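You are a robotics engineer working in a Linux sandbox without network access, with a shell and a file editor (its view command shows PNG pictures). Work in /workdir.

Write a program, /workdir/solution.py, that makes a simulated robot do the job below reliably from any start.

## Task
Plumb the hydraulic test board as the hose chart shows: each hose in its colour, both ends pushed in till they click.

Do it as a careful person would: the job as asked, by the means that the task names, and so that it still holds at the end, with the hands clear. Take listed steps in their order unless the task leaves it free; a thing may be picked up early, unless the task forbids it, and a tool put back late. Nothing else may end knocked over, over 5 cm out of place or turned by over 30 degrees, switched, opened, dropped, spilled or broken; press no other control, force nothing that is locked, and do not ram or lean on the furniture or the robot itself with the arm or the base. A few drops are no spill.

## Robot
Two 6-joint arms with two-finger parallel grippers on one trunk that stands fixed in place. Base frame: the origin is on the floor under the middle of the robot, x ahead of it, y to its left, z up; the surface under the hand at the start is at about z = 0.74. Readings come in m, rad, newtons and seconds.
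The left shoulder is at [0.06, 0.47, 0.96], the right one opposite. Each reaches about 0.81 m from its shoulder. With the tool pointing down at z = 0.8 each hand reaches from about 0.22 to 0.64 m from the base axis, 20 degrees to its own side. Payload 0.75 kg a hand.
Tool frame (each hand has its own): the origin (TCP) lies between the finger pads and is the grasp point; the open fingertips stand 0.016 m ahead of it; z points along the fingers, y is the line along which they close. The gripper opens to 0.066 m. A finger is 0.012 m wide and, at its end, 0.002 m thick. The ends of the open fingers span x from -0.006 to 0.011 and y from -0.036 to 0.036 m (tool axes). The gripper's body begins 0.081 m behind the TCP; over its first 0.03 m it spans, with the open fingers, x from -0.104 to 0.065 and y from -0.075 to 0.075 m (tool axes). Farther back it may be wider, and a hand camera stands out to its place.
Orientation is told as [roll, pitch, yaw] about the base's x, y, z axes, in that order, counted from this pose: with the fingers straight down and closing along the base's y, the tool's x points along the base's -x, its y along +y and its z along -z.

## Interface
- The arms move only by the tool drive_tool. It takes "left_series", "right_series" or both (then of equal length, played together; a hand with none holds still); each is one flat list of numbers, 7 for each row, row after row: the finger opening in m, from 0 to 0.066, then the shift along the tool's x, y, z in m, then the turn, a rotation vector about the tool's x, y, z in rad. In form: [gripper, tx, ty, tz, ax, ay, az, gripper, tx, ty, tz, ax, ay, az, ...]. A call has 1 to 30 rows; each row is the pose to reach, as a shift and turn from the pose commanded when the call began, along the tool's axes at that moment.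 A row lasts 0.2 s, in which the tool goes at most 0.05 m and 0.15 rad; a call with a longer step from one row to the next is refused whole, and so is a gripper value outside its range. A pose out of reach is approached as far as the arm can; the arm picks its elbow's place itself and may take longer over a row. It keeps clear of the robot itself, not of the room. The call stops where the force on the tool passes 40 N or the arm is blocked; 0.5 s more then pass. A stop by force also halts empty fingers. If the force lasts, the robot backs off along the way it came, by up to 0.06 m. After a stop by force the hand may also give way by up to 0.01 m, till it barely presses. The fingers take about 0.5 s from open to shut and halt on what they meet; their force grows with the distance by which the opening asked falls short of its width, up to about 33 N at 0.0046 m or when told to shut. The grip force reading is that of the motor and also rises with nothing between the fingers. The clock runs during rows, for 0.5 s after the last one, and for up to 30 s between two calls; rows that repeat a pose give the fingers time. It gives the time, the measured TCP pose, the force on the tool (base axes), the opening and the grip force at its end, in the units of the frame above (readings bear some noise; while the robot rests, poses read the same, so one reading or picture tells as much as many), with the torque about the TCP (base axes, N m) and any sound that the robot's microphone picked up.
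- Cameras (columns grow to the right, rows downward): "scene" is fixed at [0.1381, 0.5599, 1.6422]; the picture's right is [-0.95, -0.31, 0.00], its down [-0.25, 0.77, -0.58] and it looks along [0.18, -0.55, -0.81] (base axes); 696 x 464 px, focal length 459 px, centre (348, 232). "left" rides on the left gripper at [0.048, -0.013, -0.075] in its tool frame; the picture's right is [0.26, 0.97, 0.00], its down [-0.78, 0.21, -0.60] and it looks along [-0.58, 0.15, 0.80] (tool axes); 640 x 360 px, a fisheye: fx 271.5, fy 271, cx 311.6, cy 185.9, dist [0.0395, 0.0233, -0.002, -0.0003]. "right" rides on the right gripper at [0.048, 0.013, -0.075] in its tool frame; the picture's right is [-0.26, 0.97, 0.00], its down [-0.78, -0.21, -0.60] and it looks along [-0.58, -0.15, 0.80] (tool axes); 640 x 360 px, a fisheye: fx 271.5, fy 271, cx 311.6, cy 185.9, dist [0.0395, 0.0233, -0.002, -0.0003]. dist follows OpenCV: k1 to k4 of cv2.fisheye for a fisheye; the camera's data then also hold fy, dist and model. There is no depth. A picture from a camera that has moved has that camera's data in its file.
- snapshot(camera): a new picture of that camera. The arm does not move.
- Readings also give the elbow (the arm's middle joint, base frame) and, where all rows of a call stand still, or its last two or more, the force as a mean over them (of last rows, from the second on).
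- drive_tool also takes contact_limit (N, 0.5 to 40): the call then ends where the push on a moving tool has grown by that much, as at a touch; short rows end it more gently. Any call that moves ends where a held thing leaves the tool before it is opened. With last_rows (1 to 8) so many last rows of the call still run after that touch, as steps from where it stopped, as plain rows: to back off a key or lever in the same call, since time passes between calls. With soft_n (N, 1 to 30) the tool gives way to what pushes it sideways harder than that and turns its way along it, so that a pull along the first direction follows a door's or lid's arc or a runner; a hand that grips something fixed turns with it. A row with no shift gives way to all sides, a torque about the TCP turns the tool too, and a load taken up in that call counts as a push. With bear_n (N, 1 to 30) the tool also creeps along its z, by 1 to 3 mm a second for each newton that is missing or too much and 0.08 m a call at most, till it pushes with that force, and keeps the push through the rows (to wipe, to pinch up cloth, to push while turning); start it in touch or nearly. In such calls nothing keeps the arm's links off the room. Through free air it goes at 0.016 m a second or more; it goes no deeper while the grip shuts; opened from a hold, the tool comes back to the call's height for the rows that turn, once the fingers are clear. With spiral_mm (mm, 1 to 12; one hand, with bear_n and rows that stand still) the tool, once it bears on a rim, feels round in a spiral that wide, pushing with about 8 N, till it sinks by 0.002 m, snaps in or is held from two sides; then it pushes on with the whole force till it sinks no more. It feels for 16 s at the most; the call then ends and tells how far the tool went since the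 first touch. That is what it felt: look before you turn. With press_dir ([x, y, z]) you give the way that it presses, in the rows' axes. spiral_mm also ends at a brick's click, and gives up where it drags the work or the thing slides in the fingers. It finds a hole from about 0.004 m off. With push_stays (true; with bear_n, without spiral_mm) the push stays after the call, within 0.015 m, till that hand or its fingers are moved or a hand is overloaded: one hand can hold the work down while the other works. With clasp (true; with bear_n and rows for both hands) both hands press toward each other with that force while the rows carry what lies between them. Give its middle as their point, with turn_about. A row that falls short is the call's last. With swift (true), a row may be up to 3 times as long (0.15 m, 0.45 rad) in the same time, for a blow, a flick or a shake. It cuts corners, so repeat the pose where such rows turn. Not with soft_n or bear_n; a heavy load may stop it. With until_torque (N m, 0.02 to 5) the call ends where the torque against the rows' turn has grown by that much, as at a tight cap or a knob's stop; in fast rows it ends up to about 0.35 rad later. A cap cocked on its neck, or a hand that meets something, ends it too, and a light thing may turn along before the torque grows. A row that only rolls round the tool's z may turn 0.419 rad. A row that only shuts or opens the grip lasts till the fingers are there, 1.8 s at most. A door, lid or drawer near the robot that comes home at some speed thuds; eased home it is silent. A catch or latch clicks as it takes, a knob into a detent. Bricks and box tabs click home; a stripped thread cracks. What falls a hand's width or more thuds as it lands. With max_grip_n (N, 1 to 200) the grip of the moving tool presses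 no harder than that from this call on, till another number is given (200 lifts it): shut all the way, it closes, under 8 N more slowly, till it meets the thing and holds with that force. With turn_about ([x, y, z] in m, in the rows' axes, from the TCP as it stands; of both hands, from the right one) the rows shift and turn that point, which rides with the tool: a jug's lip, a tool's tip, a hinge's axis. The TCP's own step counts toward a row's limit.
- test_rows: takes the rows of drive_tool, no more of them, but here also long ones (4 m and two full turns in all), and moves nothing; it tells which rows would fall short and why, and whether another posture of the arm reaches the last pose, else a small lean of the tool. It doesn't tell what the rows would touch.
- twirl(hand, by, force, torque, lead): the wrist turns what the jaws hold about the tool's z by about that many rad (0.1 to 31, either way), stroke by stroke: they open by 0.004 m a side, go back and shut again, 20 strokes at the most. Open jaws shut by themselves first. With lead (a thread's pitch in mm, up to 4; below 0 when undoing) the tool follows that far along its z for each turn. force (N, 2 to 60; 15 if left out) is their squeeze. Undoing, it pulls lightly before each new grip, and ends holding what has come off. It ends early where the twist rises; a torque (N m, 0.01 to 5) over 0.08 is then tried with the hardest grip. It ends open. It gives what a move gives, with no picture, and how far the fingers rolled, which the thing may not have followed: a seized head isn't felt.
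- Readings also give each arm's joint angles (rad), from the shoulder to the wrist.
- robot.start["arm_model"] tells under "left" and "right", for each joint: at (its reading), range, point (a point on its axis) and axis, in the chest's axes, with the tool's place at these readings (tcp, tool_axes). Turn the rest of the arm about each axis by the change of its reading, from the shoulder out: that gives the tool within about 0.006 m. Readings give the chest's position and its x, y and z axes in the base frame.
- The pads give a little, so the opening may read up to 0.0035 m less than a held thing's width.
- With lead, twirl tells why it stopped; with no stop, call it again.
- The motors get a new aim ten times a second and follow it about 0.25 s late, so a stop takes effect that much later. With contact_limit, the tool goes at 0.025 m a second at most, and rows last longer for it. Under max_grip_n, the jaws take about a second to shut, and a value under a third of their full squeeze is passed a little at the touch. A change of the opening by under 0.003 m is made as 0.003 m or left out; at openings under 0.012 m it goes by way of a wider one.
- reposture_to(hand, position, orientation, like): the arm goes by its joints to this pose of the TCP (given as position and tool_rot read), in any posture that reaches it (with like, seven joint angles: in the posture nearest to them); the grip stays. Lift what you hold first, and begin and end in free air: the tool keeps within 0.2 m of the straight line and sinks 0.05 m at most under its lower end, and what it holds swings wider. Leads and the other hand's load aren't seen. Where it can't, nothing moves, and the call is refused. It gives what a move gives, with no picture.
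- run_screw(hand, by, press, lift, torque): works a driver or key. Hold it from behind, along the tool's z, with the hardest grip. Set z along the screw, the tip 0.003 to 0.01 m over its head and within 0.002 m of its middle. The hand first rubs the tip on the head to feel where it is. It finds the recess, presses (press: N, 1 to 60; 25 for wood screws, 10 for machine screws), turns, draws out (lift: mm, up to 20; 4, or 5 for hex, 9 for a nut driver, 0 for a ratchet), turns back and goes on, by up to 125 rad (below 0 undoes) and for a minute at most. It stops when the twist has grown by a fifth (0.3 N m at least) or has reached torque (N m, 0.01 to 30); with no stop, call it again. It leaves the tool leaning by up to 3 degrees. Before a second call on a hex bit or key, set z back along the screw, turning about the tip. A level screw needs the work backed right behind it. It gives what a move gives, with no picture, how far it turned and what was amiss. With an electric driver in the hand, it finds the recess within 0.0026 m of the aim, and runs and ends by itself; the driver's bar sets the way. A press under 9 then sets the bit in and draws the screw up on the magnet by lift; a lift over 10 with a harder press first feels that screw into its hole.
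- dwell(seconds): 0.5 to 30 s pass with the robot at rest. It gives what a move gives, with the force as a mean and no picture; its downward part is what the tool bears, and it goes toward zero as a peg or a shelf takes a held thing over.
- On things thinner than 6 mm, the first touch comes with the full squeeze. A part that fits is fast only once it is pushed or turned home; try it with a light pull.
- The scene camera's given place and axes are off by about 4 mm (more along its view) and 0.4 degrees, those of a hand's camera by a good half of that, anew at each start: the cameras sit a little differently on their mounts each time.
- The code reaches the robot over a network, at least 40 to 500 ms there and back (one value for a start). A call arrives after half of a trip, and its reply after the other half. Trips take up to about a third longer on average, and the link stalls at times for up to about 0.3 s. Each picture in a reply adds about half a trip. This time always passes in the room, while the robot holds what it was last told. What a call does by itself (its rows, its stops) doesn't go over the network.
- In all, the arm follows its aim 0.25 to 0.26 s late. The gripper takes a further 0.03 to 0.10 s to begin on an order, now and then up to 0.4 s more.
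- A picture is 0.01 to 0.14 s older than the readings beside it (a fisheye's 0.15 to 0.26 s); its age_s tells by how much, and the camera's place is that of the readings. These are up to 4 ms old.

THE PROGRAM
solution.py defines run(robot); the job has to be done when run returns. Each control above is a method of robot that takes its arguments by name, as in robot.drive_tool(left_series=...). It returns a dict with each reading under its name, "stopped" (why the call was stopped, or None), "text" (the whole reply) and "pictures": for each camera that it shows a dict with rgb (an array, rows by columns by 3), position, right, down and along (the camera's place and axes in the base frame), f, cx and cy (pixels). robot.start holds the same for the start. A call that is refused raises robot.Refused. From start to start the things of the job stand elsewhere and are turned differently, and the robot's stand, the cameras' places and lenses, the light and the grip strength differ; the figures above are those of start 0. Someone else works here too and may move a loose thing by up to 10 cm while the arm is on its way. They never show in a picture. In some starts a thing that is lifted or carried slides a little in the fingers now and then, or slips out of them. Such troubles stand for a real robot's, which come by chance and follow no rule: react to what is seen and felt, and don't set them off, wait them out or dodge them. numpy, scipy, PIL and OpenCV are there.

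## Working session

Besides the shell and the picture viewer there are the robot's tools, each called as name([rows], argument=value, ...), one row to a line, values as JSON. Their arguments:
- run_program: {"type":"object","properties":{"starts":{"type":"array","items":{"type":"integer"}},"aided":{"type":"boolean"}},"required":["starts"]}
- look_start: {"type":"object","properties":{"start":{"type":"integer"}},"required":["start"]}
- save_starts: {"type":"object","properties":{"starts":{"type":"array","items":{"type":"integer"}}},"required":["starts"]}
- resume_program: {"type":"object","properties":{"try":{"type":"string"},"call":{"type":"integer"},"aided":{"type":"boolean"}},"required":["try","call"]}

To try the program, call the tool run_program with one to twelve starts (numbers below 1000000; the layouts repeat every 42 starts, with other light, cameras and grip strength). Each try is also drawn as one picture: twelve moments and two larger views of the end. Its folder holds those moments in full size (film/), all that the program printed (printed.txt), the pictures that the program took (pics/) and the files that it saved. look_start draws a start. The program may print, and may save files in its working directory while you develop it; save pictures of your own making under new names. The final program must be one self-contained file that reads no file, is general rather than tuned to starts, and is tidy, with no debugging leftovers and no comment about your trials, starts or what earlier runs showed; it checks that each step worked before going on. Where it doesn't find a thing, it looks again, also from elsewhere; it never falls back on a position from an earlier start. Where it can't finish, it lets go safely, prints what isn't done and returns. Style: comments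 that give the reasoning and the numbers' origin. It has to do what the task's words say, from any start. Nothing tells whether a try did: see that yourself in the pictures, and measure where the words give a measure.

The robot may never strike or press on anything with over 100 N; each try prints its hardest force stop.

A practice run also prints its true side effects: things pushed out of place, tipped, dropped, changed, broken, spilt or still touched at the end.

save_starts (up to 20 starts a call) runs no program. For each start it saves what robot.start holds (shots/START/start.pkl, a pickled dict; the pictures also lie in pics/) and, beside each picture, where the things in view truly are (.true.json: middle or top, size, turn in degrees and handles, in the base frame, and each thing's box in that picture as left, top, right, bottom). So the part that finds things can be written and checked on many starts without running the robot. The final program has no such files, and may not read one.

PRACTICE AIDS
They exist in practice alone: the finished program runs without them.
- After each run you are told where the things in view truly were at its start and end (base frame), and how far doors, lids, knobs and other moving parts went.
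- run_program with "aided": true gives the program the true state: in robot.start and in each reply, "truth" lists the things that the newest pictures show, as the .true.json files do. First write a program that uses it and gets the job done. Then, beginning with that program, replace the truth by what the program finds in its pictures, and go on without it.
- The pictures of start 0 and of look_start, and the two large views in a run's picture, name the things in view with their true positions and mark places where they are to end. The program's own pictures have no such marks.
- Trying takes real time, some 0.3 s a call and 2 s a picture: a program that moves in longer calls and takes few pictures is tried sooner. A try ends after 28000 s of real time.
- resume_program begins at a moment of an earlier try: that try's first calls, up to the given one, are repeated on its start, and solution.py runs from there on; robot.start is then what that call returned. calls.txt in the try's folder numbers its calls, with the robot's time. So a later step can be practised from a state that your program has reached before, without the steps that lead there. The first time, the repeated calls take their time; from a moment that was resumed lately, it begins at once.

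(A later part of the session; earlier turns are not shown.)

```bash
cd /workdir; sed -n 1,320p src/70_hand.py
```

```text
# ------------------------------------------------------------------ one hand's skills
# A plug lies level and goes in upright.  Pinched with the fingers at 52 degrees to it, the hand
# clears the table at the pick by its one camera, and the board at the port by the other.

FIRM_ANGLE, FIRM_BACK = 52 * DEG, 0.0235    # the grip for plugging: angle, distance from the tip
# At a port near the board's edge the hand may lie flatter, so it may stand steeper at the pick; a
# grip farther back raises it at the port, to the same end.  Rows: angle, distance from the tip, cost.
FIRM_GRIPS = [(FIRM_ANGLE, FIRM_BACK, 0), (57 * DEG, FIRM_BACK, 1), (63 * DEG, FIRM_BACK, 2),
              (60 * DEG, 0.0265, 2.5), (70 * DEG, FIRM_BACK, 3)]
# Any other grip only serves to move a plug, and may take it by the hose just behind it.
LOOSE_GRIPS = [(angle * DEG, back, cost + more)
               for angle, cost in ((52, 0), (70, 0), (90, 0), (110, 0.1), (128, 0.3), (35, 0.5))
               for back, more in ((FIRM_BACK, 0), (0.03, 0.4), (0.042, 1.5), (0.055, 2.5))]
PINCH = np.array([0.0, 0, 0.0137])          # where a plug's axis crosses the pads, tool frame
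STRADDLE, NARROW = 0.024, 0.017             # openings that leave 6 and 2.5 mm on each side of a plug
BACK_OFF = 0.03                             # takes the open fingers well off a plug
WINDOW = np.array([0.024, 0, 0.016])        # the camera sees freely past this point by the fingertips
# A plug scores 0.6 to 0.85.  Other things reach 0.6 in one far picture, but only 0.5 in two near ones.
GOOD_SCORE, FAIR_SCORE = 0.65, 0.52
LYING_Z = 0.0061                            # height of a plug's axis when it lies on a flat of its collar
COLOURS = sorted({colour for colour, _, _ in CHART})
PALE = ("white", "blue")                    # colours that don't stand out on the next tables
TETHERED = (0, 0.92)                        # heights for a plug whose other end is in a port
SUNK = 0.0013                               # taps on a rim agree to 0.7 mm; the bore takes 2 mm and more
# Where to try for the bore, along and across the fingers (mm).  Its funnel is good for 2 mm, and
# the plug's place in the fingers is least sure along the camera's line of sight.
SEARCH = [(0, 0), (2.3, 0), (-2.3, 0), (0, -2.3), (0, 2.3), (4.6, 0), (-4.6, 0),
          (2.6, 2.4), (-2.6, -2.4), (2.6, -2.4), (-2.6, 2.4), (6.9, 0), (-6.9, 0)]


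def frames(z, x):
    """Right-handed axes with this z, and x as near the given one as can be."""
    z, x = np.broadcast_arrays(unit(z), np.asarray(x, float))
    x = unit(x - dot(x, z)[..., None] * z)
    return np.stack([x, np.cross(z, x), z], -1)


def dipping(direction, dip):
    return np.cos(dip)[..., None] * heading(direction) + np.sin(dip)[..., None] * DOWN


def level(v):
    return unit(v * np.array([1, 1, 0]) + [1e-9, 0, 0])


def grasp_poses(plug, angle, back, roll, flip, deeper):
    """Tool poses that pinch a plug `back` from its tip.  `angle` lies between fingers and plug,
    `roll` tips the hand sideways from overhead, and `flip` puts the camera on the hose's side."""
    rolled = frames(plug.axis, UP + [1e-3, 0, 0]) @ about(2, roll)
    axes = rolled @ about(1, -angle) @ about(2, np.pi * flip)
    return plug.tip - back[:, None] * plug.axis - deeper[:, None] * rolled[..., 0] - axes @ PINCH, axes


def gripped(angle, back):
    """A plug in the tool frame, as such a grip holds it."""
    axis = about(1, angle) @ UP
    return Plug(PINCH + back * axis, axis)


def holding(held, tips, axes, toward):
    """Tool poses that put the held plug's tip at `tips`, pointing along `axes`, with the fingers
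    pointing as near `toward` as that leaves them."""
    tool = frames(axes, toward) @ frames(held.axis, np.array([0, 0, 1.0])).T
    return tips - tool @ held.tip, tool


def downward(axes, roll):
    """The way down across each axis, turned about it by `roll`."""
    return (frames(axes, DOWN) @ about(2, roll))[..., 0]


def options(*choices):
    """All combinations of (value, cost) choices: one array of values for each, and the summed cost."""
    table = np.array(list(itertools.product(*choices)), float)
    return (*table[:, :, 0].T, table[:, :, 1].sum(1))


def both_ways(*choices):
    return [(sign * degrees * DEG, cost) for degrees, cost in choices for sign in ((1, -1) if degrees else (1,))]


def clearance(points, others):
    """Level distance from each point to the nearest of the others."""
    return np.min(norm((points[..., None, :] - others)[..., :2]), -1, initial=1.0)


class Hand:
    def __init__(self, arm, room):
        self.arm, self.room, self.board = arm, room, room.board
        self.held, self.colour = None, None     # the plug in the fingers, in the tool frame
        self.firm = False                       # whether that is the grip for plugging
        self.hoses = self.lumps = np.zeros((0, 3))      # what lies on this hand's side of the table
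        self.resting = {}                       # colour: the plugs that were last seen lying there
        self.awkward = np.zeros((0, 3))         # places where no firm grip was to be had

    def spot(self, x, outward, z=TABLE_Z):
        """A point of the board frame, with y counted toward this hand's side."""
        return self.board.to_base(np.stack(np.broadcast_arrays(x, outward * self.arm.outward, z), -1))

    def go_home(self):
        if np.abs(self.arm.q - self.arm.home).max() > 0.05:
            self.room.travel(self.arm, self.arm.home, self.held)

    def shift(self, by, pace=0.012, **more):
        position, axes = self.arm.pose
        return self.arm.move(self.arm.posture(position + by, axes), pace=pace, **more)

    def shifted(self, posture, by):
        _, _, position, axes = chain(self.arm.shoulder, posture)
        return nearest_posture(self.arm.shoulder, position + by, axes, posture)

    def carried(self):
        """The held plug in the base frame."""
        position, axes = self.arm.pose
        return Plug(position + axes @ self.held.tip, axes @ self.held.axis, 1, self.held.roll)

    # -------------------------------------------------------------- finding

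    def face(self, target, sight, distance, like=None, along=None):
        """Turn the camera on `target` along about this line of sight, if there is room for that.
        The gap between the fingers can be laid `along` a direction from the target."""
        spin, tip, tilt, far, cost = options(
            [(a, 0 if along is None else 3 * abs(a)) for a in np.arange(-6, 6) * 30 * DEG],
            both_ways((0, 0), (20, 0.6), (40, 1.5)), both_ways((0, 0), (20, 0.6), (40, 1.5)),
            [(distance, 0), (distance + 0.06, 0.7)])
        camera = self.arm.mount[0]
        ray = unit(WINDOW - camera)
        axes = (frames(sight, [1, 0, 0] if along is None else -along) @ about(0, tip) @ about(1, tilt)
                @ about(2, spin) @ frames(ray, [1, 0, 0]).T)
        positions = target - dot(axes, (camera + far[:, None] * ray)[:, None])
        _, posture = self.room.best(self.arm, positions, axes, cost, like)
        return posture is not None and self.room.travel(self.arm, posture, opening=OPEN, rest=SETTLE)

    def view(self, *where):
        """A picture from there, or None.  Plugs that are home are masked in it, with 2 mm to
        spare, so that none is taken for a loose one."""
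        if not self.face(*where):
            return None
        view = self.arm.look()
        circle = heading(np.arange(8) * np.pi / 4)
        hull = np.concatenate([r * circle + z * UP for r, z in ((0.009, 0), (0.009, 0.023), (0.005, 0.03))])
        for port in map(self.board.port, self.room.seated):
            if (port - view.position) @ view.axes[:, 2] > 0.02:
                view.hide(port + hull)
        return view

    def empty_ports(self, least):
        """The ports whose rings show, which a plug's collar would cover.  Hoses hide some of
        them, so the hand looks from its own side and from the front."""
        empty = set()
        for direction in (-self.arm.outward * np.pi / 2, 0):
            if self.face(self.spot(0.07, 0.06, PORT_Z), dipping(direction, 60 * DEG), 0.3):
                indices, _ = measure_rings(self.arm.look(), self.board.to_base(PORT_POINTS), 0.002, least)
                log('  rings at', [PORT_NAMES[k] for k in indices])  # dev
                empty |= {PORT_NAMES[k] for k in indices}
        return empty

    def hose_shows(self, view, points):
        pixels, own_table = view.project(points), np.abs(self.board.from_base(points)[..., 1]) < TABLE_SIDE - 0.003
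        fits = [view.read(view.colour(c), pixels) * (own_table | (c not in PALE)) for c in COLOURS]
        return np.max(fits, 0) * view.read(view.free, pixels) > 0.5

    def survey(self):
        """Look over this side of the table and note where hoses and their thicker plugs lie."""
        view = self.view(self.spot(-0.015, 0.28), DOWN, 0.29, self.arm.home, heading(self.board.place[2]))
        if view:
            grid = self.spot(*np.meshgrid(np.arange(-0.09, 0.3, 0.002), np.arange(0.18, 0.5, 0.002)), TABLE_Z + 0.004)
            shows = self.hose_shows(view, grid)
            self.hoses = grid[shows][::2]
            self.lumps = grid[cv2.erode(shows.astype(np.uint8), np.ones((4, 4), np.uint8), borderValue=0) > 0]
        return view

    def ill_placed(self, tips, axes):
        """Penalty for plugs that would reach into the board or the table, and less for floating ones."""
        points = np.stack([tips, tips - NIPPLE_END * axes, tips - BODY_END * axes])
        gap = (points[..., 2] - self.room.ground(points) - [[0.001], [0.004], [0.004]]).min(0)
        return 0.3 * ramp(gap, 0, -0.01) + 0.1 * ramp(gap, 0.008, 0.04)

    def lying(self, tips, axes):
        """Penalty for plugs that don't lie flat on the table."""
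        return ((tips[:, 2] - TABLE_Z - LYING_Z) / 0.025) ** 2 + (axes[:, 2] / 0.6) ** 2

    def loose(self, points):
        """Which points are over the table and apart from every plug that is home."""
        seated = np.reshape([self.board.port(name) for name in self.room.seated], (-1, 3))
        x, y, _ = self.board.from_base(points).T
        return (np.abs(y) < 0.53) & (x > -0.15) & (x < 0.4) & ((clearance(points, seated) > 0.014) | (points[:, 2] < 0.77))

    def plugs_in(self, views, colour, allowed=None, flat=False):
        def passes(points):
            return self.loose(points) & (allowed(points) if allowed else True)

        levels, dips = ([0.746], [0]) if flat else ([0.746, 0.758, 0.772, 0.786, 0.8], [0, 0.45, 0.9])
        plugs = find_plugs(views, colour, levels, dips, passes, self.lying if flat else self.ill_placed)
        return [p for p in plugs if passes(p.middle[None])[0]]

    def close_look(self, colour, plug, like):
        """Two near pictures from either side of the plug, and its pose from both."""
        along = level(plug.axis)
        sight = unit(DOWN + 0.15 * along)
        views = [self.view(plug.middle, turn(side * 0.33 * along) @ sight, 0.14, like) for side in (-1, 1)]
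        views = [v for v in views if v]
        if not views:
            return None, []
        near = refine_plug(views, colour, plug, 0.004, 0.15, self.ill_placed, rounds=16)
        if near.score < GOOD_SCORE:
            near = max([near, *self.plugs_in(views, colour, lambda p: norm(p - plug.middle) < 0.04)],
                       key=lambda p: p.score)
        log('  close look', show(near), tell(self.arm, colour, near))  # dev
        # A white plug on the pale manifold scores as little as 0.54, but there it has just been laid.
        expected = plug.score == 1 and norm(near.middle - plug.middle) < 0.02
        return (near if near.score > FAIR_SCORE - 0.07 * expected else None), views

    def crowded(self, views, plug, opening):
        """Whether another hose runs alongside where the fingers would sweep it up with the plug."""
        if plug.at(FIRM_BACK)[2] > TABLE_Z + 0.012 or self.room.ground(plug.middle) > TABLE_Z:
            return False
        back, aside = np.meshgrid(np.linspace(0.016, 0.034, 7), np.linspace(0.0082, opening / 2 + 0.0015, 5))
        across = np.cross(UP, level(plug.axis))
        for side in (-across, across):
            points = (plug.at(back[..., None]) + aside[..., None] * side) * [1, 1, 0] + (TABLE_Z + 0.003) * UP
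            view = max(views, key=lambda v: (v.position - plug.middle) @ side)
            if self.hose_shows(view, points).any(0).mean() > 0.5:
                return True
        return False

    # -------------------------------------------------------------- picking

    def grasp_for(self, plug, firm_grips, views=()):
        """The best grasp as (posture, opening, whether it serves for plugging, its values), or None.
        One of the `firm_grips` comes first, if any are given."""
        firm, grips = bool(firm_grips), np.array(firm_grips or LOOSE_GRIPS)
        which, *values, cost = options(
            list(enumerate(grips[:, 2])), both_ways((0, 0), (15, 0.3), (30, 0.6), (45, 1.2), (60, 1.8)),
            [(0, 0)] if firm else [(0, 0), (1, 0.1)], [(0.004, 0), (0.002, 0.2), (0, 0.4)])
        values = [*grips[which.astype(int), :2].T, *values]
        # The fingertips may just touch what the plug lies on, even if it seems to lie a little low.
        body = plug.at(FIRM_BACK)
        low = min(0, body[2] - self.room.ground(body) - LYING_Z) - 0.001
        ways = [(opening, low) for opening in (STRADDLE, NARROW) if not (views and self.crowded(views, plug, opening))]
        if len(ways) < 2: log('  crowded', len(ways))  # dev
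        if not firm:
            # Fingertips that stay 3 mm up pass over a hose, and still get the plug's widest line.
            ways += [(STRADDLE, low + 0.004), (STRADDLE, low)]
        for opening, room in ways:
            index, posture = self.room.best(self.arm, *grasp_poses(plug, *values), cost,
                                            opening=opening, finger_room=room)
            if posture is not None:
                return posture, opening, firm, [v[index:index + 1] for v in values]
        return self.grasp_for(plug, (), views) if firm else None

    def pick(self, colour, plug, firm_grips):
        """Take hold of a plug that was seen about there.  Tells whether the hand went down for it."""
        grasp = self.grasp_for(plug, firm_grips)
        plug, views = self.close_look(colour, plug, grasp[0] if grasp else None)
        trailing, self.room.trailing = self.room.trailing, None     # the fingers go round this hose
        grasp = plug and self.grasp_for(plug, firm_grips, views)
        if grasp:
            self.take(colour, plug, views, *grasp)
            if firm_grips and not (self.held and self.firm):
                self.awkward = np.r_[self.awkward, [plug.middle]]
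        self.room.trailing = None if self.held else trailing
        return bool(grasp)

    def take(self, colour, plug, views, posture, opening, firm, values):
        arm = self.arm
        fingers = chain(arm.shoulder, posture)[3][:, 1]
        above = unit(UP - fingers[2] * fingers)             # the fingers straddle the plug all this way
        if not self.room.travel(arm, self.shifted(posture, 0.025 * above), opening=opening, rest=SETTLE):
            return
        views.append(arm.look())
        plug = refine_plug(views, colour, plug, 0.0012, 0.04, self.ill_placed)
        now = plug_scores(views[-1:], colour, plug.tip[None], plug.axis[None], plug.roll, 0.001)[0]
        log('  above', show(plug), 'now %.2f' % now, 'firm' if firm else 'LOOSE', (np.ravel(values) * [57.3, 1000, 57.3, 1, 1000]).round(), opening, posture.round(2))  # dev
        if now < 0.65 * plug.score:                         # it is no longer where it was
            return
        position, axes = (v[0] for v in grasp_poses(plug, *values))
        arm.move(arm.posture(position, axes), pace=0.006, rest=SETTLE)
        miss = position - arm.pose[0]
        if norm(miss[:2]) > 0.002 or not -0.004 < miss[2] < 0.002:
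            arm.move(arm.posture(position + 0.012 * above, axes), pace=0.012, rest=0, learn=False)
            arm.move(arm.posture(position + miss * [0.7, 0.7, 0.4], axes), pace=0.005, rest=SETTLE, learn=False)
        views.append(arm.look())
        plug = refine_plug(views, colour, plug, 0.001, 0.03, self.ill_placed)
        position, axes = views[-1].tool
        arm.grip(0)
        # The pads draw the plug onto their middle plane.
        self.held = Plug((plug.tip - position) @ axes * [1, 0, 1], plug.axis @ axes * [1, 0, 1], roll=plug.roll)
        self.colour, self.firm = colour, firm and self.holds_firmly()
        log('  picked', show(plug), tell(arm, colour, plug), 'miss', (miss * 1000).round(1), inhand(self.held), 'y %.1f' % ((plug.at(0.023) - position) @ axes[:, 1] * 1000), 'w', arm.width)  # dev
        if not 0.001 < arm.width < 0.0135:                  # nothing, or a hose along with the plug
            self.let_go(above)
            return
        self.lumps = self.lumps[norm(self.lumps - plug.middle) > 0.025]
        self.resting[colour] = [p for p in self.resting.get(colour, ()) if norm(p.middle - plug.middle) > 0.015]
        self.shift(0.025 * above, rest=0)
        self.still_held()

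    def holds_firmly(self):
        """Whether the pads are well over the plug's body, which reads 0.0105 across its flats."""
        back, deeper, _ = (self.held.tip - PINCH) @ frames(self.held.axis, [1, 0, 0])[:, [2, 0, 1]]
        return self.arm.width > 0.0095 and 0.017 < back < 0.0305 and deeper > -0.0032

    def still_held(self):
        if self.arm.width < 0.001:
            if self.held: log('LOST')  # dev
            self.held = None
        return self.held is not None

    def let_go(self, away):
        self.arm.grip(STRADDLE)
        self.held = None
        self.shift(BACK_OFF * away, rest=0)

    # -------------------------------------------------------------- carrying and laying down

    def dangle(self, over, pointing, heights=(0, 1.1)):
        """Lift the held end till the other hangs just above `over`.  That end hangs 0.2 m lower,
```

```bash
cd /workdir; sed -n 320,610p src/70_hand.py
```

```text
        """Lift the held end till the other hangs just above `over`.  That end hangs 0.2 m lower,
        and from 0.13 m behind a level plug to 0.06 m behind an upright one."""
        swing, dip, roll, short, cost = options(
            both_ways((0, 0), (20, 0.3), (40, 0.8), (70, 2)), [(d * DEG, cost) for d, cost in ((0, 2), (20, 0), (45, 0), (65, 0))],
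            both_ways((0, 0), (25, 0.3), (50, 0.8)), [(0, 0), (0.04, 1.5), (0.08, 3), (0.14, 5)])
        direction = azimuth(pointing) + swing
        axes = dipping(direction, dip)
        tips = over + heading(direction) * (0.13 - 0.045 * dip + short)[:, None] + 0.215 * UP
        _, posture = self.room.best(self.arm, *holding(self.held, tips, axes, downward(axes, roll)), cost,
                                    opening=STRADDLE)
        if posture is None: log('NO DANGLE')  # dev
        if posture is not None:
            self.room.travel(self.arm, posture, self.held, heights, pace=0.025, rest=2)
            log('  dangle', show(self.carried()), posture.round(2))  # dev
        return self.still_held()

    def place_for(self, middles, directions, cost):
        """The posture that lays the held plug down at the best of these places, and that plug."""
        cost = cost + 2 * (norm(middles[:, None, :2] - self.awkward[:, :2]) < 0.025).sum(1)
        which, roll, extra = options(list(enumerate(cost)), both_ways((0, 0), (15, 0.3), (30, 0.8), (45, 1.5)))
        axes, middles = heading(directions[which.astype(int)]), middles[which.astype(int)]
        tips = middles * [1, 1, 0] + np.outer(self.room.ground(middles) + LYING_Z, UP) + axes * PLUG_LENGTH / 2
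        # Where the hand has no room to lay it flat, it lets go a little higher up, or tip first.
        for lift, dip in ((0.001, 0), (0.004, 0), (0.008, 0), (0.016, 0), (0.03, 0), (0.01, 30), (0.045, 0), (0.03, 45)):
            tilted = dipping(azimuth(axes), dip * DEG)
            poses = holding(self.held, tips + lift * UP, tilted, downward(tilted, roll))
            index, posture = self.room.best(self.arm, *poses, extra, opening=STRADDLE, finger_room=0)
            if posture is not None:
                return posture, Plug(tips[index], axes[index], 1)
        return None, None

    def lay(self, middles, directions, cost, tethered=False, heights=(0, 1.1)):
        """Lay the held plug down, the hose in line behind it.  Gives the plug as it should lie."""
        posture, plug = self.place_for(middles, directions, cost)
        if posture is None:
            log('NO PLACE')  # dev
            return None
        if not tethered:
            tail = plug.middle - 0.3 * plug.axis            # a little too far, so that it is drawn straight
            if not self.dangle(tail * [1, 1, 0] + self.room.ground(tail) * UP, plug.axis, heights):
                return None
        if not self.room.travel(self.arm, self.shifted(posture, 0.03 * UP), self.held, TETHERED, pace=0.025, rest=0):
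            return None
        self.arm.move(posture, pace=0.008)
        if not self.still_held():
            return None
        self.let_go(UP)
        log('  laid', show(plug), posture.round(2))  # dev
        self.lumps = np.r_[self.lumps, plug.at(np.linspace(0.01, 0.03, 3)[:, None])]
        return plug

    def park(self, outward, heights=(0, 1.1)):
        """Lay a free hose on this side like the others: plug toward the robot, about that far out.
        It must not come to lie over another plug, or it would be lifted along with that one.
        On the left there is room on the next table; on the right the front corner is open."""
        lanes = [*np.arange(0.22, 0.365, 0.01), *[0.42, 0.46] * (self.arm.side == "left" and self.colour not in PALE)]
        x, y, cost = options([(x, 8 * x) for x in np.arange(-0.03, 0.09, 0.02)], [(y, 12 * abs(outward - y)) for y in lanes])
        middles, direction = self.spot(x, y), np.full(len(x), self.board.place[2] + np.pi)
        lane = middles[:, None] - heading(direction)[:, None] * np.arange(0.03, 0.16, 0.015)[:, None]
        cost += (4 * ramp(clearance(middles, self.hoses), 0.025, 0.01) + 4 * ramp(clearance(middles, self.lumps), 0.035, 0.018)
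                 + 4 * ramp(clearance(lane, self.lumps).min(1), 0.024, 0.01)
                 + 2 * ramp(clearance(lane, self.hoses), 0.02, 0.005).mean(1)
                 + 3 * (self.arm.side == "right") * ramp(y, 0.32, 0.36) * ramp(x, 0.07, -0.01))
        return self.lay(middles, direction, cost, heights=heights)

    def landings(self, name, reach):
        """Places, directions and costs for the loose end of a hose that is in this port.  Hoses on
        the table run across it, which does no harm; other plugs and the board's blocks do."""
        directions = self.board.place[2] + self.arm.outward * np.arange(60, 110, 4) * DEG
        middles = self.board.port(name) * [1, 1, 0] + reach * heading(directions) + (TABLE_Z + LYING_Z) * UP
        local = self.board.from_base(middles)
        return middles, directions, (
            3 * ramp(clearance(middles, self.lumps), 0.045, 0.015) + 8 * np.abs(local[:, 0] - 0.02)
            + 2 * ramp(block_distance(local, BOARD_BLOCKS[2:]), 0.04, 0) + 3 * ramp(local[:, 0], 0.005, -0.04))

    def landing(self, name):
        """The best place for the end that a hose's own arch puts down 0.17 m from this port.  From
        the middle ports it is drawn out farther, to lie beyond the plate and not between the blocks."""
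        middles, _, cost = self.landings(name, max(0.17, 0.19 - self.arm.outward * PORTS[name][1]))
        return middles[cost.argmin()]

    def put_aside(self, anchor):
        """Lay the held plug where it can be taken afresh; `anchor` is the port of its other end."""
        if not self.still_held():
            return None
        if anchor:
            middles, directions, cost = self.landings(anchor, 0.21)
            clear = block_distance(self.board.from_base(middles), BOARD_BLOCKS[2:]) > 0.025     # room for the fingers
            plug = self.lay(middles[clear], directions[clear], cost[clear], tethered=True)
        else:
            plug = self.park(0.29)
        self.set_down()
        return plug

    def set_down(self):
        """If a plug is still held, lower it to whatever is under it, as far as there is room, and let go."""
        if not self.still_held():
            return
        path = [self.shifted(self.arm.q, drop * DOWN) for drop in np.arange(0, 0.3, 0.005)]
        fingers, body, _ = self.room.gaps(self.arm, np.nan_to_num(path), STRADDLE, self.held)
        clear = np.cumprod(np.isfinite(path).all(1) & (np.minimum(fingers, body) > 0.004))
        if clear.sum() > 1:
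            self.arm.move(path[clear.sum() - 1], pace=0.02)
        self.let_go(UP)

    # -------------------------------------------------------------- plugging

    def firm_grips(self, name):
        """The grips that leave the hand room at this port, even if they come out 2 degrees steeper
        and 1.5 mm nearer the tip."""
        def fits(angle, back, _):
            return self.port_posture(name, gripped(angle + 2 * DEG, back - 0.0015), self.board.port(name)) is not None

        return FIRM_GRIPS[:1] + [grip for grip in FIRM_GRIPS[1:] if fits(*grip)]

    def port_posture(self, name, held, other_end):
        """The posture with the held plug home in this port.  The hand leans over its own side,
        and the hose, which runs to `other_end`, should pass beside the hand's broad rail."""
        arm, port = self.arm, self.board.port(name)
        directions = -arm.outward * np.arange(0, 135, 5) * DEG
        positions, axes = holding(held, port + SEAT_DEPTH * DOWN, DOWN, heading(directions))
        q = np.nan_to_num(inverse(arm.shoulder, positions, axes)[:, 0])
        # With the wrist stretched, small steps of the tool take large ones of its joints.
        stretched = ramp(q[:, 4], 0.4, 0.15)
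        over_hand = ramp(np.arccos(-heading(directions) @ level(other_end - port)), 80 * DEG, 35 * DEG)
        like = inverse(arm.shoulder, self.spot(0, 0.1, 0.8), leaning(-arm.outward * 45 * DEG, FIRM_ANGLE))[0]
        _, backed_off = self.room.rate(arm, positions - BACK_OFF * axes[..., 2], axes, STRADDLE, 0.001)
        cost = 3 * stretched + 2 * over_hand + np.where(np.isfinite(backed_off).any(1), 0, 5)
        cost[stand_gap(arm, q, 0.018) < 0] = np.inf         # the push aims that much deeper than it gets
        return self.room.best(arm, positions, axes, cost, like, opening=STRADDLE, finger_room=0.001)[1]

    def follow_slide(self, view):
        """Follow a plug that has slid in the fingers, and give how far it went."""
        slides = np.linspace(-0.012, 0.012, 49)
        tips = self.held.tip + slides[:, None] * self.held.axis
        position, tool = view.tool
        scores = plug_scores([view], self.colour, position + tips @ tool.T,
                             np.tile(tool @ self.held.axis, (len(tips), 1)), 0.26, 0.0008)
        k = int(scores.argmax())
        log('  hold: slide %.1f score %.2f w %.4f' % (slides[k] * 1000, scores[k], self.arm.width), tell(self.arm, self.colour, self.carried()))  # dev
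        if abs(slides[k]) > 0.001:
            self.held = Plug(tips[k], self.held.axis)
        return abs(slides[k])

    def port_in(self, view, name):
        """Where the port is by the rings near it in this picture, trusting the calibration to 1 mm."""
        ports, port = self.board.to_base(PORT_POINTS), self.board.port(name)
        ports = ports[norm(ports - port) < 0.09]
        indices, pixels = measure_rings(view, ports, 0.006)

        def residuals(x):
            return np.r_[(view.project(ports[indices] + x) - pixels).ravel(), x / 0.001]

        shift = robust_fit(residuals, np.zeros(3), rounds=2, scale=3)
        log('  rings', len(indices), (shift * 1000).round(1))  # dev
        return port + shift

    def upright(self, tip, toward, like):
        """The posture that holds the plug upright with its tip at this point."""
        return nearest_posture(self.arm.shoulder, *holding(self.held, tip, DOWN, toward), like)

    def give(self):
        """How far each joint yields to a newton that pushes the held plug's tip up."""
        lever = self.arm.pose[1] @ self.held.tip
        return jacobian(self.arm.shoulder, self.arm.q).T @ np.r_[DOWN, np.cross(lever, DOWN)] / STIFFNESS

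    def tap(self, point, toward):
        """Feel for the bore at this point.  A hand that veers on the rim under load tips the plug
        in the fingers.  So the tip comes down with hardly any force, and then the shoulder alone
        presses, with 10 N, while the joints beyond are aimed at the middle of their friction."""
        arm = self.arm
        lifted = self.carried().tip * [1, 1, 0] + (point[2] + 0.008) * UP
        tips = [lifted] * int(lifted[2] > self.carried().tip[2]) + [
            point + h * UP for h in (0.012, 0.012, 0.007, 0.003, 0, -0.002, -0.002)]
        aims = arm.aims([self.upright(tip, toward, arm.q) for tip in tips])
        eased = aims[-1] - arm.friction * arm.way * [0, 0, 1, 1, 1, 1]
        arm.send(np.r_[aims, [eased + self.give() * [0, load, *[0.8 * load] * 4] for load in (3, 6, 10, 10)]])
        return self.carried().tip

    def push(self, rows, toward):
        """Move the tip through rows of (point, newtons that it may meet).  Each joint is sent ahead
        by what it will yield under that load, or the hand would veer off and tip the plug over."""
        arm = self.arm
        path = [self.upright(point, toward, arm.q) for point, _ in rows]
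        arm.send(arm.aims(path) + np.outer([load for _, load in rows], self.give()))

    def push_home(self, port, toward):
        """From the mouth of the bore.  A plug that is askew jams, so then the hand rocks it."""
        tip, snaps = self.carried().tip, self.arm.sounds.count("snap")
        # Under load the hand veers forward, by 0.4 mm in a good push and 2 mm in one that jams.
        home = np.r_[tip[:2], port[2] - SEAT_DEPTH] - 0.0007 * toward
        self.push([(tip + share * (home - tip), load) for share, load in ((0.3, 12), (0.7, 17), (1, 22), (1, 22))], toward)
        self.note('push', port, toward)  # dev
        for way in (toward, np.cross(UP, toward)):
            if self.arm.sounds.count("snap") == snaps:
                self.push([(home + mm / 1000 * way, 22) for mm in (-1.5, -3, -3, -1.5, 0, 1.5, 3, 3, 1.5, 0)], toward)
                self.note('rock', port, toward)  # dev

    def note(self, tag, port, toward):  # dev
        d = (self.carried().tip - port) * 1000; log('  %-6s tip %.1f %.1f %.1f' % (tag, d @ toward, d @ np.cross(UP, toward), d[2]), self.arm.force)  # dev

    def plug_in(self, name, other_end, heights):
        """Put the held plug into a port.  True once it has clicked and the fingers are off it."""
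        arm = self.arm
        posture = self.port_posture(name, self.held, other_end)
        if posture is None:
            log('NO PORT POSTURE')  # dev
            return False
        toward = level(chain(arm.shoulder, posture)[3][:, 2])
        log('  port', name, 'az %.0f' % (azimuth(toward) / DEG), posture.round(2))  # dev
        port, snaps = self.board.port(name), arm.sounds.count("snap")
        over = self.upright(port + 0.045 * UP, toward, posture)
        if not self.room.travel(arm, over, self.held, heights, pace=0.025, rest=0):
            return False
        # A plug that a push has shifted in the fingers is askew as well, and has to be taken afresh.
        for tolerated in (np.inf, 0.002):
            arm.move(self.upright(port + 0.02 * UP, toward, posture), pace=0.012, rest=SETTLE)
            view = arm.look()
            if not (self.still_held() and self.follow_slide(view) < tolerated and self.holds_firmly()):
                break
            port = self.port_in(view, name)
            rim = self.find_bore(port, toward)
            if rim and arm.sounds.count("snap") == snaps:
                self.push_home(np.r_[port[:2], rim], toward)
            if arm.sounds.count("snap") > snaps:
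                arm.relax()
                self.room.seated[name] = self.colour
                self.let_go(-arm.pose[1][:, 2])
                return True
            self.shift(0.015 * UP, pace=0.005, rest=0, learn=False)
            if not rim:
                break
        return False

    def find_bore(self, port, toward):
        """Tap round the port till the tip sinks in, and give the rim's level as felt, or None.
        The first tap is meant for the rim: the tip's height is known to 1 mm only, and it sinks
        by no more than 2 to 4 mm before it meets the catch.  Each tap lands about 1 mm off its
        aim, so it is the landings that count as tried."""
        across = np.cross(UP, toward)
        points = port + np.array(SEARCH) / 1000 @ [toward, across]
        # The first tap tends to land wide of the shoulder, so it is aimed at that side of the rim.
        aim = port + np.copysign(0.0048, across @ (port - self.arm.shoulder)) * across
        landings, lead = np.zeros((0, 3)), np.zeros(3)
        for _ in range(15):
            tip = self.tap(aim + lead, toward)
            self.note('tap', port, toward)  # dev
            landings = np.r_[landings, [tip]]
            rim = landings[:, 2].max()
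            if tip[2] < rim - SUNK:
                return rim
            untried = points[clearance(points, landings[landings[:, 2] > rim - SUNK]) > 0.0013]
            if not len(untried) or abs(rim - port[2]) > 0.005:
                break
            lead += (aim - tip) * [0.3, 0.3, 0]
            aim = np.r_[untried[0, :2], rim]
        return None

    def unplug(self, name):
        """Take the plug out of this port again.  True once it is in the fingers."""
        arm, port, grip = self.arm, self.board.port(name), gripped(FIRM_ANGLE, FIRM_BACK)
        colour, pops = self.room.seated.pop(name), arm.sounds.count("pop")
        posture = self.port_posture(name, grip, self.board.port("stick rod"))
        if posture is not None:
            fingers = chain(arm.shoulder, posture)[3][:, 2]
            if self.room.travel(arm, self.shifted(posture, -BACK_OFF * fingers), opening=STRADDLE):
                arm.move(posture, pace=0.005, rest=SETTLE)
                arm.grip(0)
                self.held, self.colour = grip, colour
                tip = self.carried().tip
                for load in (10, 16, 20, 23, 26, 29, 29):   # the catch lets go at 20 to 25 N
                    self.push([(tip + 0.002 * UP, -load)] * 3, level(fingers))
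                    self.note('pull', port, level(fingers))  # dev
                    if arm.sounds.count("pop") > pops:
                        self.shift(0.02 * UP, rest=0, learn=False)
                        return self.still_held()
                # A pull that fails may still have drawn the plug up by some millimetres.
                arm.relax()
                self.push([(tip - 0.001 * UP, load) for load in (0, 12, 17, 22, 22)], level(fingers))
                self.note('back', port, level(fingers))  # dev
                arm.relax()
                self.let_go(-fingers)
        self.room.seated[name] = colour
        return False
```

```bash
cd /workdir; cat src/60_room.py src/55_calibration.py
```

```text
# ------------------------------------------------------------------ keeping clear
# Everything fixed is a block that stands on the floor: x from, x to, y from, y to, top, in the
# board frame.  The hand is a cloud of points on its skin.

def around(x, y, half, top):
    return x - half, x + half, y - half, y + half, top


BOARD_BLOCKS = [
    (-1, 1, -1, 1, TABLE_Z), (-0.045, 0.255, -0.175, 0.175, PLATE_Z),
    (-0.026, 0.016, -0.155, 0.155, PORT_Z),                                         # manifold
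    *[(0.016, 0.036, y - 0.013, y + 0.013, 0.774) for y in (0.038, -0.038, -0.114)],   # valves
    (0.09, 0.13, 0.106, 0.154, PORT_Z), (0.045, 0.09, 0.117, 0.143, 0.778),         # pump, motor
    (0.156, 0.239, 0.083, 0.163, PORT_Z), around(0.222, 0.142, 0.01, 0.79),         # tank, cap
    *[(0.072, 0.168, y - 0.013, y + 0.013, PORT_Z) for y in (0.035, -0.045, -0.125)],  # cylinders
    *[(0.168, 0.225, y - 0.006, y + 0.006, 0.771) for y in (0.035, -0.045, -0.125)]]   # their rods
# The chart leans back, so it is a flight of steps; then the wall and the neighbours' things.
ROOM_BLOCKS = [
    *[(x, 1, -0.215, 0.215, top) for x, top in ((0.278, 0.8), (0.3, 0.87), (0.324, 0.94), (0.348, 1.05))],
    (0.435, 1, -1, 1, 3), (0.295, 1, -1, -0.405, 1.05), (-0.05, 1, -1, -0.55, 0.95), (-0.05, 1, 0.56, 1, 0.9)]
STAND = [(-1, 0.19, -1, 1, 0.835)]          # the slab that the arms stand on, in the base frame
SEAT_DEPTH = NIPPLE_END                     # a plug is home when its collar meets the port
PLUG_TOP = PORT_Z + PLUG_LENGTH - SEAT_DEPTH


def block_distance(points, blocks):
    """Distance from each point to the nearest block; negative inside one."""
    x, y, z = (points[..., k, None].astype(np.float32) for k in range(3))
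    x0, x1, y0, y1, top = np.array(blocks, np.float32).T
    dx, dy, dz = np.maximum(x0 - x, x - x1), np.maximum(y0 - y, y - y1), z - top
    outside = np.sqrt(np.maximum(dx, 0) ** 2 + np.maximum(dy, 0) ** 2 + np.maximum(dz, 0) ** 2)
    return (outside + np.minimum(np.maximum(np.maximum(dx, dy), dz), 0)).min(-1)


def hand_points(opening):
    """Tool-frame points of the fingers, and of the body with its rail and its two cameras."""
    z = np.array([0.016, 0.008, 0, -0.008, -0.016, -0.024, -0.034, -0.05, -0.075])
    near, far, thick = (np.interp(-z, [-0.016, 0.02, 0.05, 0.08], v) for v in (
        [-0.006, -0.012, -0.027, -0.027], [0.01, 0.018, 0.025, 0.025], [0.002, 0.018, 0.026, 0.04]))
    spare = 0.004 * ramp(z, 0.008, -0.016)      # for the arm's misses; only the tips may touch things
    near, far, thick = near - spare, far + spare, thick + spare
    fingers = [np.c_[x, side * (opening / 2 + y), z] for side in (-1, 1) for x, y in (
        (near, 0 * z), (far, 0 * z), (near, thick), (far, thick), ((near + far) / 2, thick))]
    body = [(x, y, z) for profile, half, count in (
        ([(-0.022, -0.081), (0.022, -0.081), (-0.022, -0.102), (0.022, -0.102)], 0.075, 9),
        ([(-0.099, -0.095), (-0.062, -0.112), (-0.11, -0.117), (-0.073, -0.135)], 0.021, 3),
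        ([(0.057, -0.072), (0.065, -0.085), (0.043, -0.076)], 0.023, 5),
        ([(x, z) for x in (-0.04, 0.035) for z in (-0.135, -0.152, -0.17, -0.2, -0.23)], 0.035, 3))
        for x, z in profile for y in np.linspace(-half, half, count)]
    return np.concatenate(fingers), np.array(body)


def placed(points, origin, axes):
    return origin[..., None, :] + points @ np.swapaxes(axes, -1, -2)


def stand_gap(arm, q, lower=0.0):
    """The robot keeps off its own stand by where it reads the hand to be, so that has to fit too."""
    _, _, tcp, axes = chain(arm.nominal, q - arm.errors[:6])
    return block_distance(placed(hand_points(0)[1], tcp + lower * DOWN, axes), STAND).min(-1)


class Room:
    def __init__(self, board):
        self.board = board
        self.seated = {}                    # port: colour of the plug in it
        self.trailing = None                # port and loose end of a hose that is half done

    def ground(self, points):
        """Height of what lies under each point."""
        p, b = self.board.from_base(points)[..., None, :], np.array(BOARD_BLOCKS)
        over = (p[..., 0] > b[:, 0]) & (p[..., 0] < b[:, 1]) & (p[..., 1] > b[:, 2]) & (p[..., 1] < b[:, 3])
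        return np.where(over, b[:, 4], TABLE_Z).max(-1)

    def distance(self, points, spare=0.0):
        """Distance to all that is hard, with `spare` more round the plugs that are home."""
        plugs = [around(*PORTS[name], COLLAR_R + spare, PLUG_TOP + 2 * spare) for name in self.seated]
        return np.minimum(block_distance(self.board.from_base(points), BOARD_BLOCKS + ROOM_BLOCKS + plugs),
                          block_distance(points, STAND))

    def hose_distance(self, points, half_done=True):
        """Distance to the arches of the hoses on the board, which rise to about 0.91."""
        spans = [(PORTS[a], PORTS[b], (0.87, 0.9, 0.91, 0.915, 0.91, 0.9, 0.87))
                 for _, a, b in CHART if a in self.seated and b in self.seated]
        if self.trailing and half_done:
            port, end = self.trailing
            spans.append((PORTS[port], self.board.from_base(end)[:2], (0.86, 0.875, 0.87, 0.85, 0.82, 0.78, 0)))
        arches = [around(*xy, 0.01, top) for a, b, tops in spans for xy, top in zip(np.linspace(a, b, 7), tops)]
        return block_distance(self.board.from_base(points), arches + [(9, 9, 9, 9, 0)])

    def gaps(self, arm, q, opening, load=None):
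        """For postures q: the room left at the fingers, at the rest of the arm, and to the hoses."""
        elbow, wrist, tcp, axes = chain(arm.shoulder, q)
        fingers, body = hand_points(opening)
        if load is not None:
            fingers = np.r_[fingers, [load.tip, load.at(NIPPLE_END)]]
        fingers, body = placed(fingers, tcp, axes), placed(body, tcp, axes)
        forearm = wrist[..., None, :] + np.linspace(0, 1, 6)[:, None] * (elbow - wrist)[..., None, :]
        return (self.distance(fingers).min(-1),
                np.min([self.distance(body, 0.004).min(-1), self.distance(forearm).min(-1) - 0.04,
                        stand_gap(arm, q)], 0),
                np.minimum(self.hose_distance(fingers).min(-1), self.hose_distance(body).min(-1)))

    def rate(self, arm, positions, axes, opening=OPEN, finger_room=0.012):
        """Postures (n, 2, 6) for tool poses and how awkward each is; infinite if it won't do."""
        q = inverse(arm.shoulder, positions, axes)
        spare = spare_range(q)
        usable = np.nan_to_num(spare, nan=-1).min(-1) > 0.08
        fingers, body, hoses = self.gaps(arm, q[usable], opening)
        cost = np.full(usable.shape, np.inf)
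        cost[usable] = np.where(
            (fingers > finger_room) & (body > 0.004),
            ramp(spare[usable], 0.45, 0).sum(-1) + ramp(body, 0.02, 0) + 2 * ramp(hoses, 0.01, -0.03), np.inf)
        return q, cost

    def best(self, arm, positions, axes, cost=0.0, like=None, **room):
        """Index and posture of the easiest of these tool poses, or (None, None)."""
        q, total = self.rate(arm, *np.broadcast_arrays(positions, axes[..., 0])[:1], axes, **room)
        total += np.reshape(cost, (-1, 1)) + 0.15 * np.nan_to_num(
            np.abs(q - (arm.q if like is None else like)).sum(-1) + np.abs(q[..., 3]))
        i, j = np.unravel_index(total.argmin(), total.shape)
        return (i, q[i, j]) if np.isfinite(total[i, j]) else (None, None)

    def way(self, arm, goal, opening, load, heights):
        """The postures of the shortest way to `goal` that keeps clear.  If need be the hand first
        rises, to somewhere between `heights`; with a lower one above zero it has to."""
        def trouble(stops):
            path = np.concatenate([arm.line(a, b, 10) for a, b in zip([arm.q, *stops], stops)])
            fingers, body, hoses = self.gaps(arm, path, opening, load)
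            steps = norm(np.diff(chain(arm.shoulder, np.r_[arm.q[None], path])[2], axis=0))
            steps += 0.1 * np.abs(np.diff(np.r_[arm.q[None], path], axis=0)).max(1)
            gap = np.minimum(fingers, body)
            return steps @ (1 + 20 * ramp(gap, 0.025, 0) ** 2 + 500 * ramp(gap, 0.002, -0.01)
                            + 30 * ramp(hoses, 0.02, -0.01))

        low = max(heights[0], min(arm.pose[0][2], chain(arm.shoulder, goal)[2][2]))
        levels = [h for h in (0.82, 0.86, 0.9, 0.95, 1.01, 1.06) if low < h < heights[1]]
        ways = [[arm.raised(arm.q, h), arm.raised(goal, h), goal] for h in levels]
        if not (heights[0] and ways):
            ways.append([goal])
        if heights[1] > 1:
            ways += [[arm.raised(arm.q, h), arm.home, arm.raised(goal, h), goal] for h in levels[-2:] or [0]]
        stops = min(ways, key=trouble)
        if trouble(stops) > 4: log('TROUBLE', trouble(stops), len(stops))  # dev
        return [b for a, b in zip([arm.q, *stops], stops) if np.abs(a - b).max() > 1e-3] or [goal]

    def draw_out(self, arm, goal, opening, load):
        """At a pick beside the board, the hand's rail reaches up to 3 cm under the next arch.  It
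        is drawn out sideways before it rises, or it would hook that hose and pull at its plugs."""
        _, _, tcp, axes = chain(arm.shoulder, np.array([arm.q, goal]))
        here, there = self.hose_distance(placed(hand_points(0)[1], tcp, axes), half_done=False).min(-1)
        out = arm.posture(tcp[0] + 0.05 * heading(self.board.place[2] + arm.outward * np.pi / 2), axes[0])
        if here < min(0.015, there - 0.004) and np.all(spare_range(out) > 0.05):
            log('  draw out', here, there, np.min(self.gaps(arm, arm.line(arm.q, out, 5), opening, load)[:2]))  # dev
            if np.min(self.gaps(arm, arm.line(arm.q, out, 5), opening, load)[:2]) > 0.004:
                arm.move(out, pace=0.012, rest=0)

    def travel(self, arm, goal, load=None, heights=(0, 1.1), **how):
        """Go to a posture.  If the hand meets something, it rises and tries once more, slowly."""
        if not np.isfinite(goal).all():
            return False
        opening = max(arm.width, how.get("opening", 0))
        self.draw_out(arm, goal, opening, load)
        for _ in range(2):
            if arm.move(*self.way(arm, goal, opening, load, heights), **how):
                return True
            self.draw_out(arm, goal, opening, load)
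            arm.move(arm.raised(arm.q, arm.pose[0][2] + 0.03), pace=0.01)
            how["pace"] = 0.015
        return False


# ------------------------------------------------------------------ calibration

# What is known beforehand: the arm's and the wrist's joint offsets (rad), the camera's shift (m)
# and turn (rad), the shoulder's shift (m).
ERROR_SPREAD = np.repeat([0.025, 0.07, 0.003, 0.005, 0.003], 3)


class Calibration:
    """Fits both arms' errors and the board's place to all port rings seen so far."""

    def __init__(self, arms, board):
        self.arms, self.board, self.sightings = arms, board, []

    def count(self, arm):
        return sum(view.arm is arm for view, _, _ in self.sightings)

    def add(self, view):
        ports = self.board.to_base(PORT_POINTS)
        if self.count(view.arm) < 3:
            indices, pixels = recognise_ports(view, ports)
        else:
            indices, pixels = measure_rings(view, ports, 0.009)
            if len(indices) >= 4:
                indices, pixels = measure_rings(resect(view, ports[indices], pixels), ports, 0.002)
        if len(indices) < 4:
            return False
        kept = copy.copy(view)
        kept.rgb = kept.free = kept.maps = None
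        self.sightings.append((kept, indices, pixels))
        self.fit()
        view.arm.replace(view)
        return True

    def misses(self, x):
        ports = self.board.to_base(PORT_POINTS, x[-3:])
        errors = dict(zip(self.arms, np.split(x[:-3], 2)))
        return [view.placed(*view.arm.camera(view.angles, errors[view.arm])).project(ports[indices]) - pixels
                for view, indices, pixels in self.sightings]

    def fit(self):
        def residuals(x):
            return np.r_[np.concatenate(self.misses(x)).ravel() / 0.6, x[:-3] / np.tile(ERROR_SPREAD, 2) / 2,
                         (x[-3:] - Board().place) / 0.2]

        x = robust_fit(residuals, np.r_[self.arms[0].errors, self.arms[1].errors, self.board.place],
                       rounds=5 if len(self.sightings) < 8 else 2, scale=2.5)
        (self.arms[0].errors, self.arms[1].errors), self.board.place = np.split(x[:-3], 2), x[-3:]


# Places over the board (x, y toward the arm's own side, z; azimuth inward, lean and roll in
# degrees) that show many rings and between them turn every wrist joint far both ways.
CALIBRATION_POSES = [(0.0, 0.13, 0.9, 100, -30, -20), (0.03, 0.07, 0.86, 110, 30, -80),
                     (0.02, 0.02, 0.86, 90, 20, 70), (-0.01, 0.01, 0.9, 90, 50, -30),
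                     (0.01, -0.02, 0.88, 0, 40, -10), (0.04, 0.17, 0.86, 10, -20, 0)]
```

```bash
cd /workdir/dev; cat m9.py; python m9.py 39 2>&1 | tail -120
```

```text
import re,glob,sys,numpy as np
np.set_printoptions(precision=3,suppress=True,linewidth=200)
rows=[]
for d in sorted(glob.glob('/workdir/runs/0[3-9]*')):
    if int(d.split('/')[-1][:3])<int(sys.argv[1]): continue
    try: T=open(d+'/log.txt').read()
    except: continue
    m=re.search(r'right \[.*?\] \[(.*?)\]',T)
    if not m or 'DEVDROP' in T: continue
    B=np.array(m.group(1).split(),float)
    blocks=re.split(r'\n\d+ \d+s == ',T)
    for a,b in zip(blocks,blocks[1:]):
        if a.startswith('plug') and 'anchor None' in a.split('\n')[0] and 'HEARD snap' in a and b.startswith('plug'):
            f=lambda s:np.array(s.split(),float)
            land=f(re.search(r'landing \[(.*?)\]',a).group(1)); az=int(re.search(r' port .* az (\S+)',a).group(1))
            dg=re.search(r'dangle mid \[(.*?)\] az (\S+) dip (\S+)',a)
            c=re.search(r'close look mid \[(.*?)\] az (\S+) dip (\S+) s (\S+)',b)
            name=a.split()[2]; out=1 if name in 'PT123' else -1
            p=f(c.group(1)); 
            print(d[-11:],name,'B',B[:2],'az %4d'%az,'land',(land-[B[0],B[1],0])[:2]*[1,out],'err',((p-land)*[1,out,1]),'paz %4d dip %3d s %s'%(int(c.group(2))*out,int(c.group(3)),c.group(4)),'dangle',((f(dg.group(1))-land)*[1,out,1])[:2],dg.group(2),dg.group(3),'LOOSE' if 'LOOSE' in b else '')
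            if float(c.group(4))>0.55: rows.append([abs(az)>50,'PT123456'.index(name),*((p-land)*[1,out,1])[:2]])
r=np.array(rows)
for s in (0,1):
    k=r[:,0]==s; print('side' if s else 'front',k.sum(),r[k,2:].mean(0),r[k,2:].std(0))
    for n in range(8):
        kk=k&(r[:,1]==n)
        if kk.any(): print('   ','PT123456'[n],kk.sum(),r[kk,2:].mean(0),r[kk,2:].std(0))
039_start11 3 B [ 0.301 -0.034] az  -85 land [0.028 0.149] err [0.004 0.003 0.01 ] paz  107 dip   1 s 0.74 dangle [-0.124  0.021] -176 20 LOOSE
039_start11 2 B [ 0.301 -0.034] az  -85 land [0.039 0.184] err [0.017 0.007 0.004] paz   97 dip  28 s 0.68 dangle [-0.12  0.03] 179 20 
039_start11 1 B [ 0.301 -0.034] az  -85 land [0.027 0.225] err [ 0.002 -0.015  0.002] paz  100 dip   9 s 0.77 dangle [-0.123  0.023] -176 20 
039_start11 T B [ 0.301 -0.034] az  -85 land [0.015 0.264] err [ 0.029 -0.026  0.001] paz  113 dip  16 s 0.66 dangle [-0.125  0.042] 175 20 
039_start11 P B [ 0.301 -0.034] az  -95 land [0.015 0.302] err [ 0.005 -0.046 -0.   ] paz   92 dip   1 s 0.80 dangle [-0.123  0.056] 169 21 
039_start11 4 B [ 0.301 -0.034] az   75 land [0.087 0.203] err [ 0.027 -0.012  0.004] paz   94 dip  27 s 0.69 dangle [-0.111  0.042] -173 20 
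039_start11 5 B [ 0.301 -0.034] az   80 land [0.02  0.264] err [ 0.017 -0.072  0.003] paz  118 dip  15 s 0.74 dangle [-0.125  0.028] 178 20 
039_start11 6 B [ 0.301 -0.034] az   80 land [0.021 0.302] err [ 0.032 -0.048 -0.   ] paz   92 dip   3 s 0.77 dangle [-0.125  0.029] 179 21 
039_start12 3 B [ 0.302 -0.032] az  -85 land [0.028 0.148] err [ 0.004 -0.005  0.011] paz  109 dip   0 s 0.71 dangle [-0.123  0.04 ] 175 20 LOOSE
039_start12 2 B [ 0.302 -0.032] az  -80 land [0.04  0.184] err [0.018 0.009 0.005] paz   96 dip  30 s 0.66 dangle [-0.116 -0.015] -159 20 
039_start12 1 B [ 0.302 -0.032] az  -80 land [0.016 0.226] err [ 0.012 -0.021  0.003] paz  131 dip  21 s 0.69 dangle [-0.125  0.029] -179 20 
039_start12 T B [ 0.302 -0.032] az  -80 land [0.016 0.264] err [ 0.037 -0.029  0.002] paz  113 dip  17 s 0.69 dangle [-0.125  0.021] -176 20 
039_start12 P B [ 0.302 -0.032] az  -90 land [0.015 0.302] err [ 0.004 -0.046  0.001] paz   92 dip   0 s 0.80 dangle [-0.124  0.05 ] 171 21 
039_start12 4 B [ 0.302 -0.032] az   90 land [0.02  0.226] err [ 0.015 -0.026  0.001] paz  113 dip  16 s 0.71 dangle [-0.121  0.054] -169 20 
039_start12 5 B [ 0.302 -0.032] az   80 land [0.021 0.264] err [-0.053 -0.019  0.003] paz  107 dip  20 s 0.75 dangle [-0.126  0.044] -173 20 
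039_start12 6 B [ 0.302 -0.032] az   85 land [0.021 0.302] err [ 0.028 -0.036 -0.001] paz   98 dip   1 s 0.81 dangle [-0.125  0.031] 180 20 
040_start13 3 B [ 0.302 -0.037] az  -90 land [0.036 0.187] err [ 0.009 -0.001  0.007] paz   90 dip  33 s 0.68 dangle [-0.124  0.042] 175 20 
040_start13 2 B [ 0.302 -0.037] az  -85 land [0.041 0.185] err [0.014 0.004 0.005] paz   91 dip  27 s 0.68 dangle [-0.118  0.055] 169 20 
040_start13 1 B [ 0.302 -0.037] az  -85 land [0.029 0.224] err [ 0.028  0.034 -0.001] paz  110 dip  -1 s 0.77 dangle [-0.094  0.11 ] 141 20 
040_start13 T B [ 0.302 -0.037] az  -85 land [0.017 0.264] err [-0.043 -0.025  0.002] paz  109 dip  22 s 0.66 dangle [-0.125  0.036] 177 20 
040_start13 P B [ 0.302 -0.037] az  -95 land [0.017 0.302] err [ 0.009 -0.049  0.001] paz   89 dip   2 s 0.81 dangle [-0.121  0.065] 165 21 
040_start13 4 B [ 0.302 -0.037] az   75 land [0.075 0.21 ] err [ 0.025 -0.015  0.002] paz  102 dip  23 s 0.71 dangle [-0.112  0.051] -170 20 
040_start13 5 B [ 0.302 -0.037] az   80 land [0.019 0.264] err [ 0.023 -0.042  0.001] paz  105 dip   7 s 0.73 dangle [-0.124  0.03 ] 179 20 
040_start13 6 B [ 0.302 -0.037] az   85 land [0.019 0.302] err [-0.03  -0.015  0.   ] paz   52 dip   9 s 0.76 dangle [ 0.126 -0.001] 15 20 
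040_start13 P B [ 0.302 -0.037] az  -95 land [0.017 0.302] err [ 0.023 -0.109  0.002] paz   94 dip  19 s 0.73 dangle [-0.026 -0.094] -103 20 
040_start18 3 B [0.304 0.011] az  -80 land [0.037 0.186] err [ 0.013 -0.007  0.01 ] paz   99 dip  36 s 0.67 dangle [-0.123  0.036] 177 20 
040_start18 2 B [0.304 0.011] az  -80 land [0.042 0.184] err [0.02  0.006 0.004] paz  108 dip  28 s 0.65 dangle [-0.111 -0.021] -157 20 
040_start18 1 B [0.304 0.011] az  -80 land [0.019 0.225] err [ 0.004 -0.017  0.003] paz  107 dip   9 s 0.77 dangle [-0.124  0.032] 179 20 
040_start18 T B [0.304 0.011] az  -80 land [0.019 0.264] err [-0.04  -0.021  0.003] paz  108 dip  21 s 0.72 dangle [-0.126  0.033] 180 20 
040_start18 P B [0.304 0.011] az  -90 land [0.02  0.301] err [ 0.008 -0.035  0.001] paz   86 dip  12 s 0.78 dangle [-0.122  0.061] 167 21 
040_start18 4 B [0.304 0.011] az   90 land [0.016 0.227] err [ 0.008 -0.025  0.001] paz  112 dip  13 s 0.75 dangle [-0.121  0.064] -165 20 
040_start18 5 B [0.304 0.011] az   80 land [0.016 0.265] err [ 0.024 -0.046  0.002] paz  101 dip   8 s 0.78 dangle [-0.124  0.049] -171 20 
040_start18 6 B [0.304 0.011] az   90 land [0.016 0.302] err [ 0.008 -0.035  0.001] paz   86 dip  15 s 0.76 dangle [-0.125  0.02 ] 176 20 
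040_start19 3 B [ 0.303 -0.038] az  -85 land [-0.006  0.19 ] err [ 0.042 -0.067  0.012] paz  111 dip   0 s 0.66 dangle [-0.128  0.021] -175 20 LOOSE
Traceback (most recent call last):
  File "/workdir/dev/m9.py", line 19, in <module>
    p=f(c.group(1));
        ^^^^^^^
AttributeError: 'NoneType' object has no attribute 'group'
```

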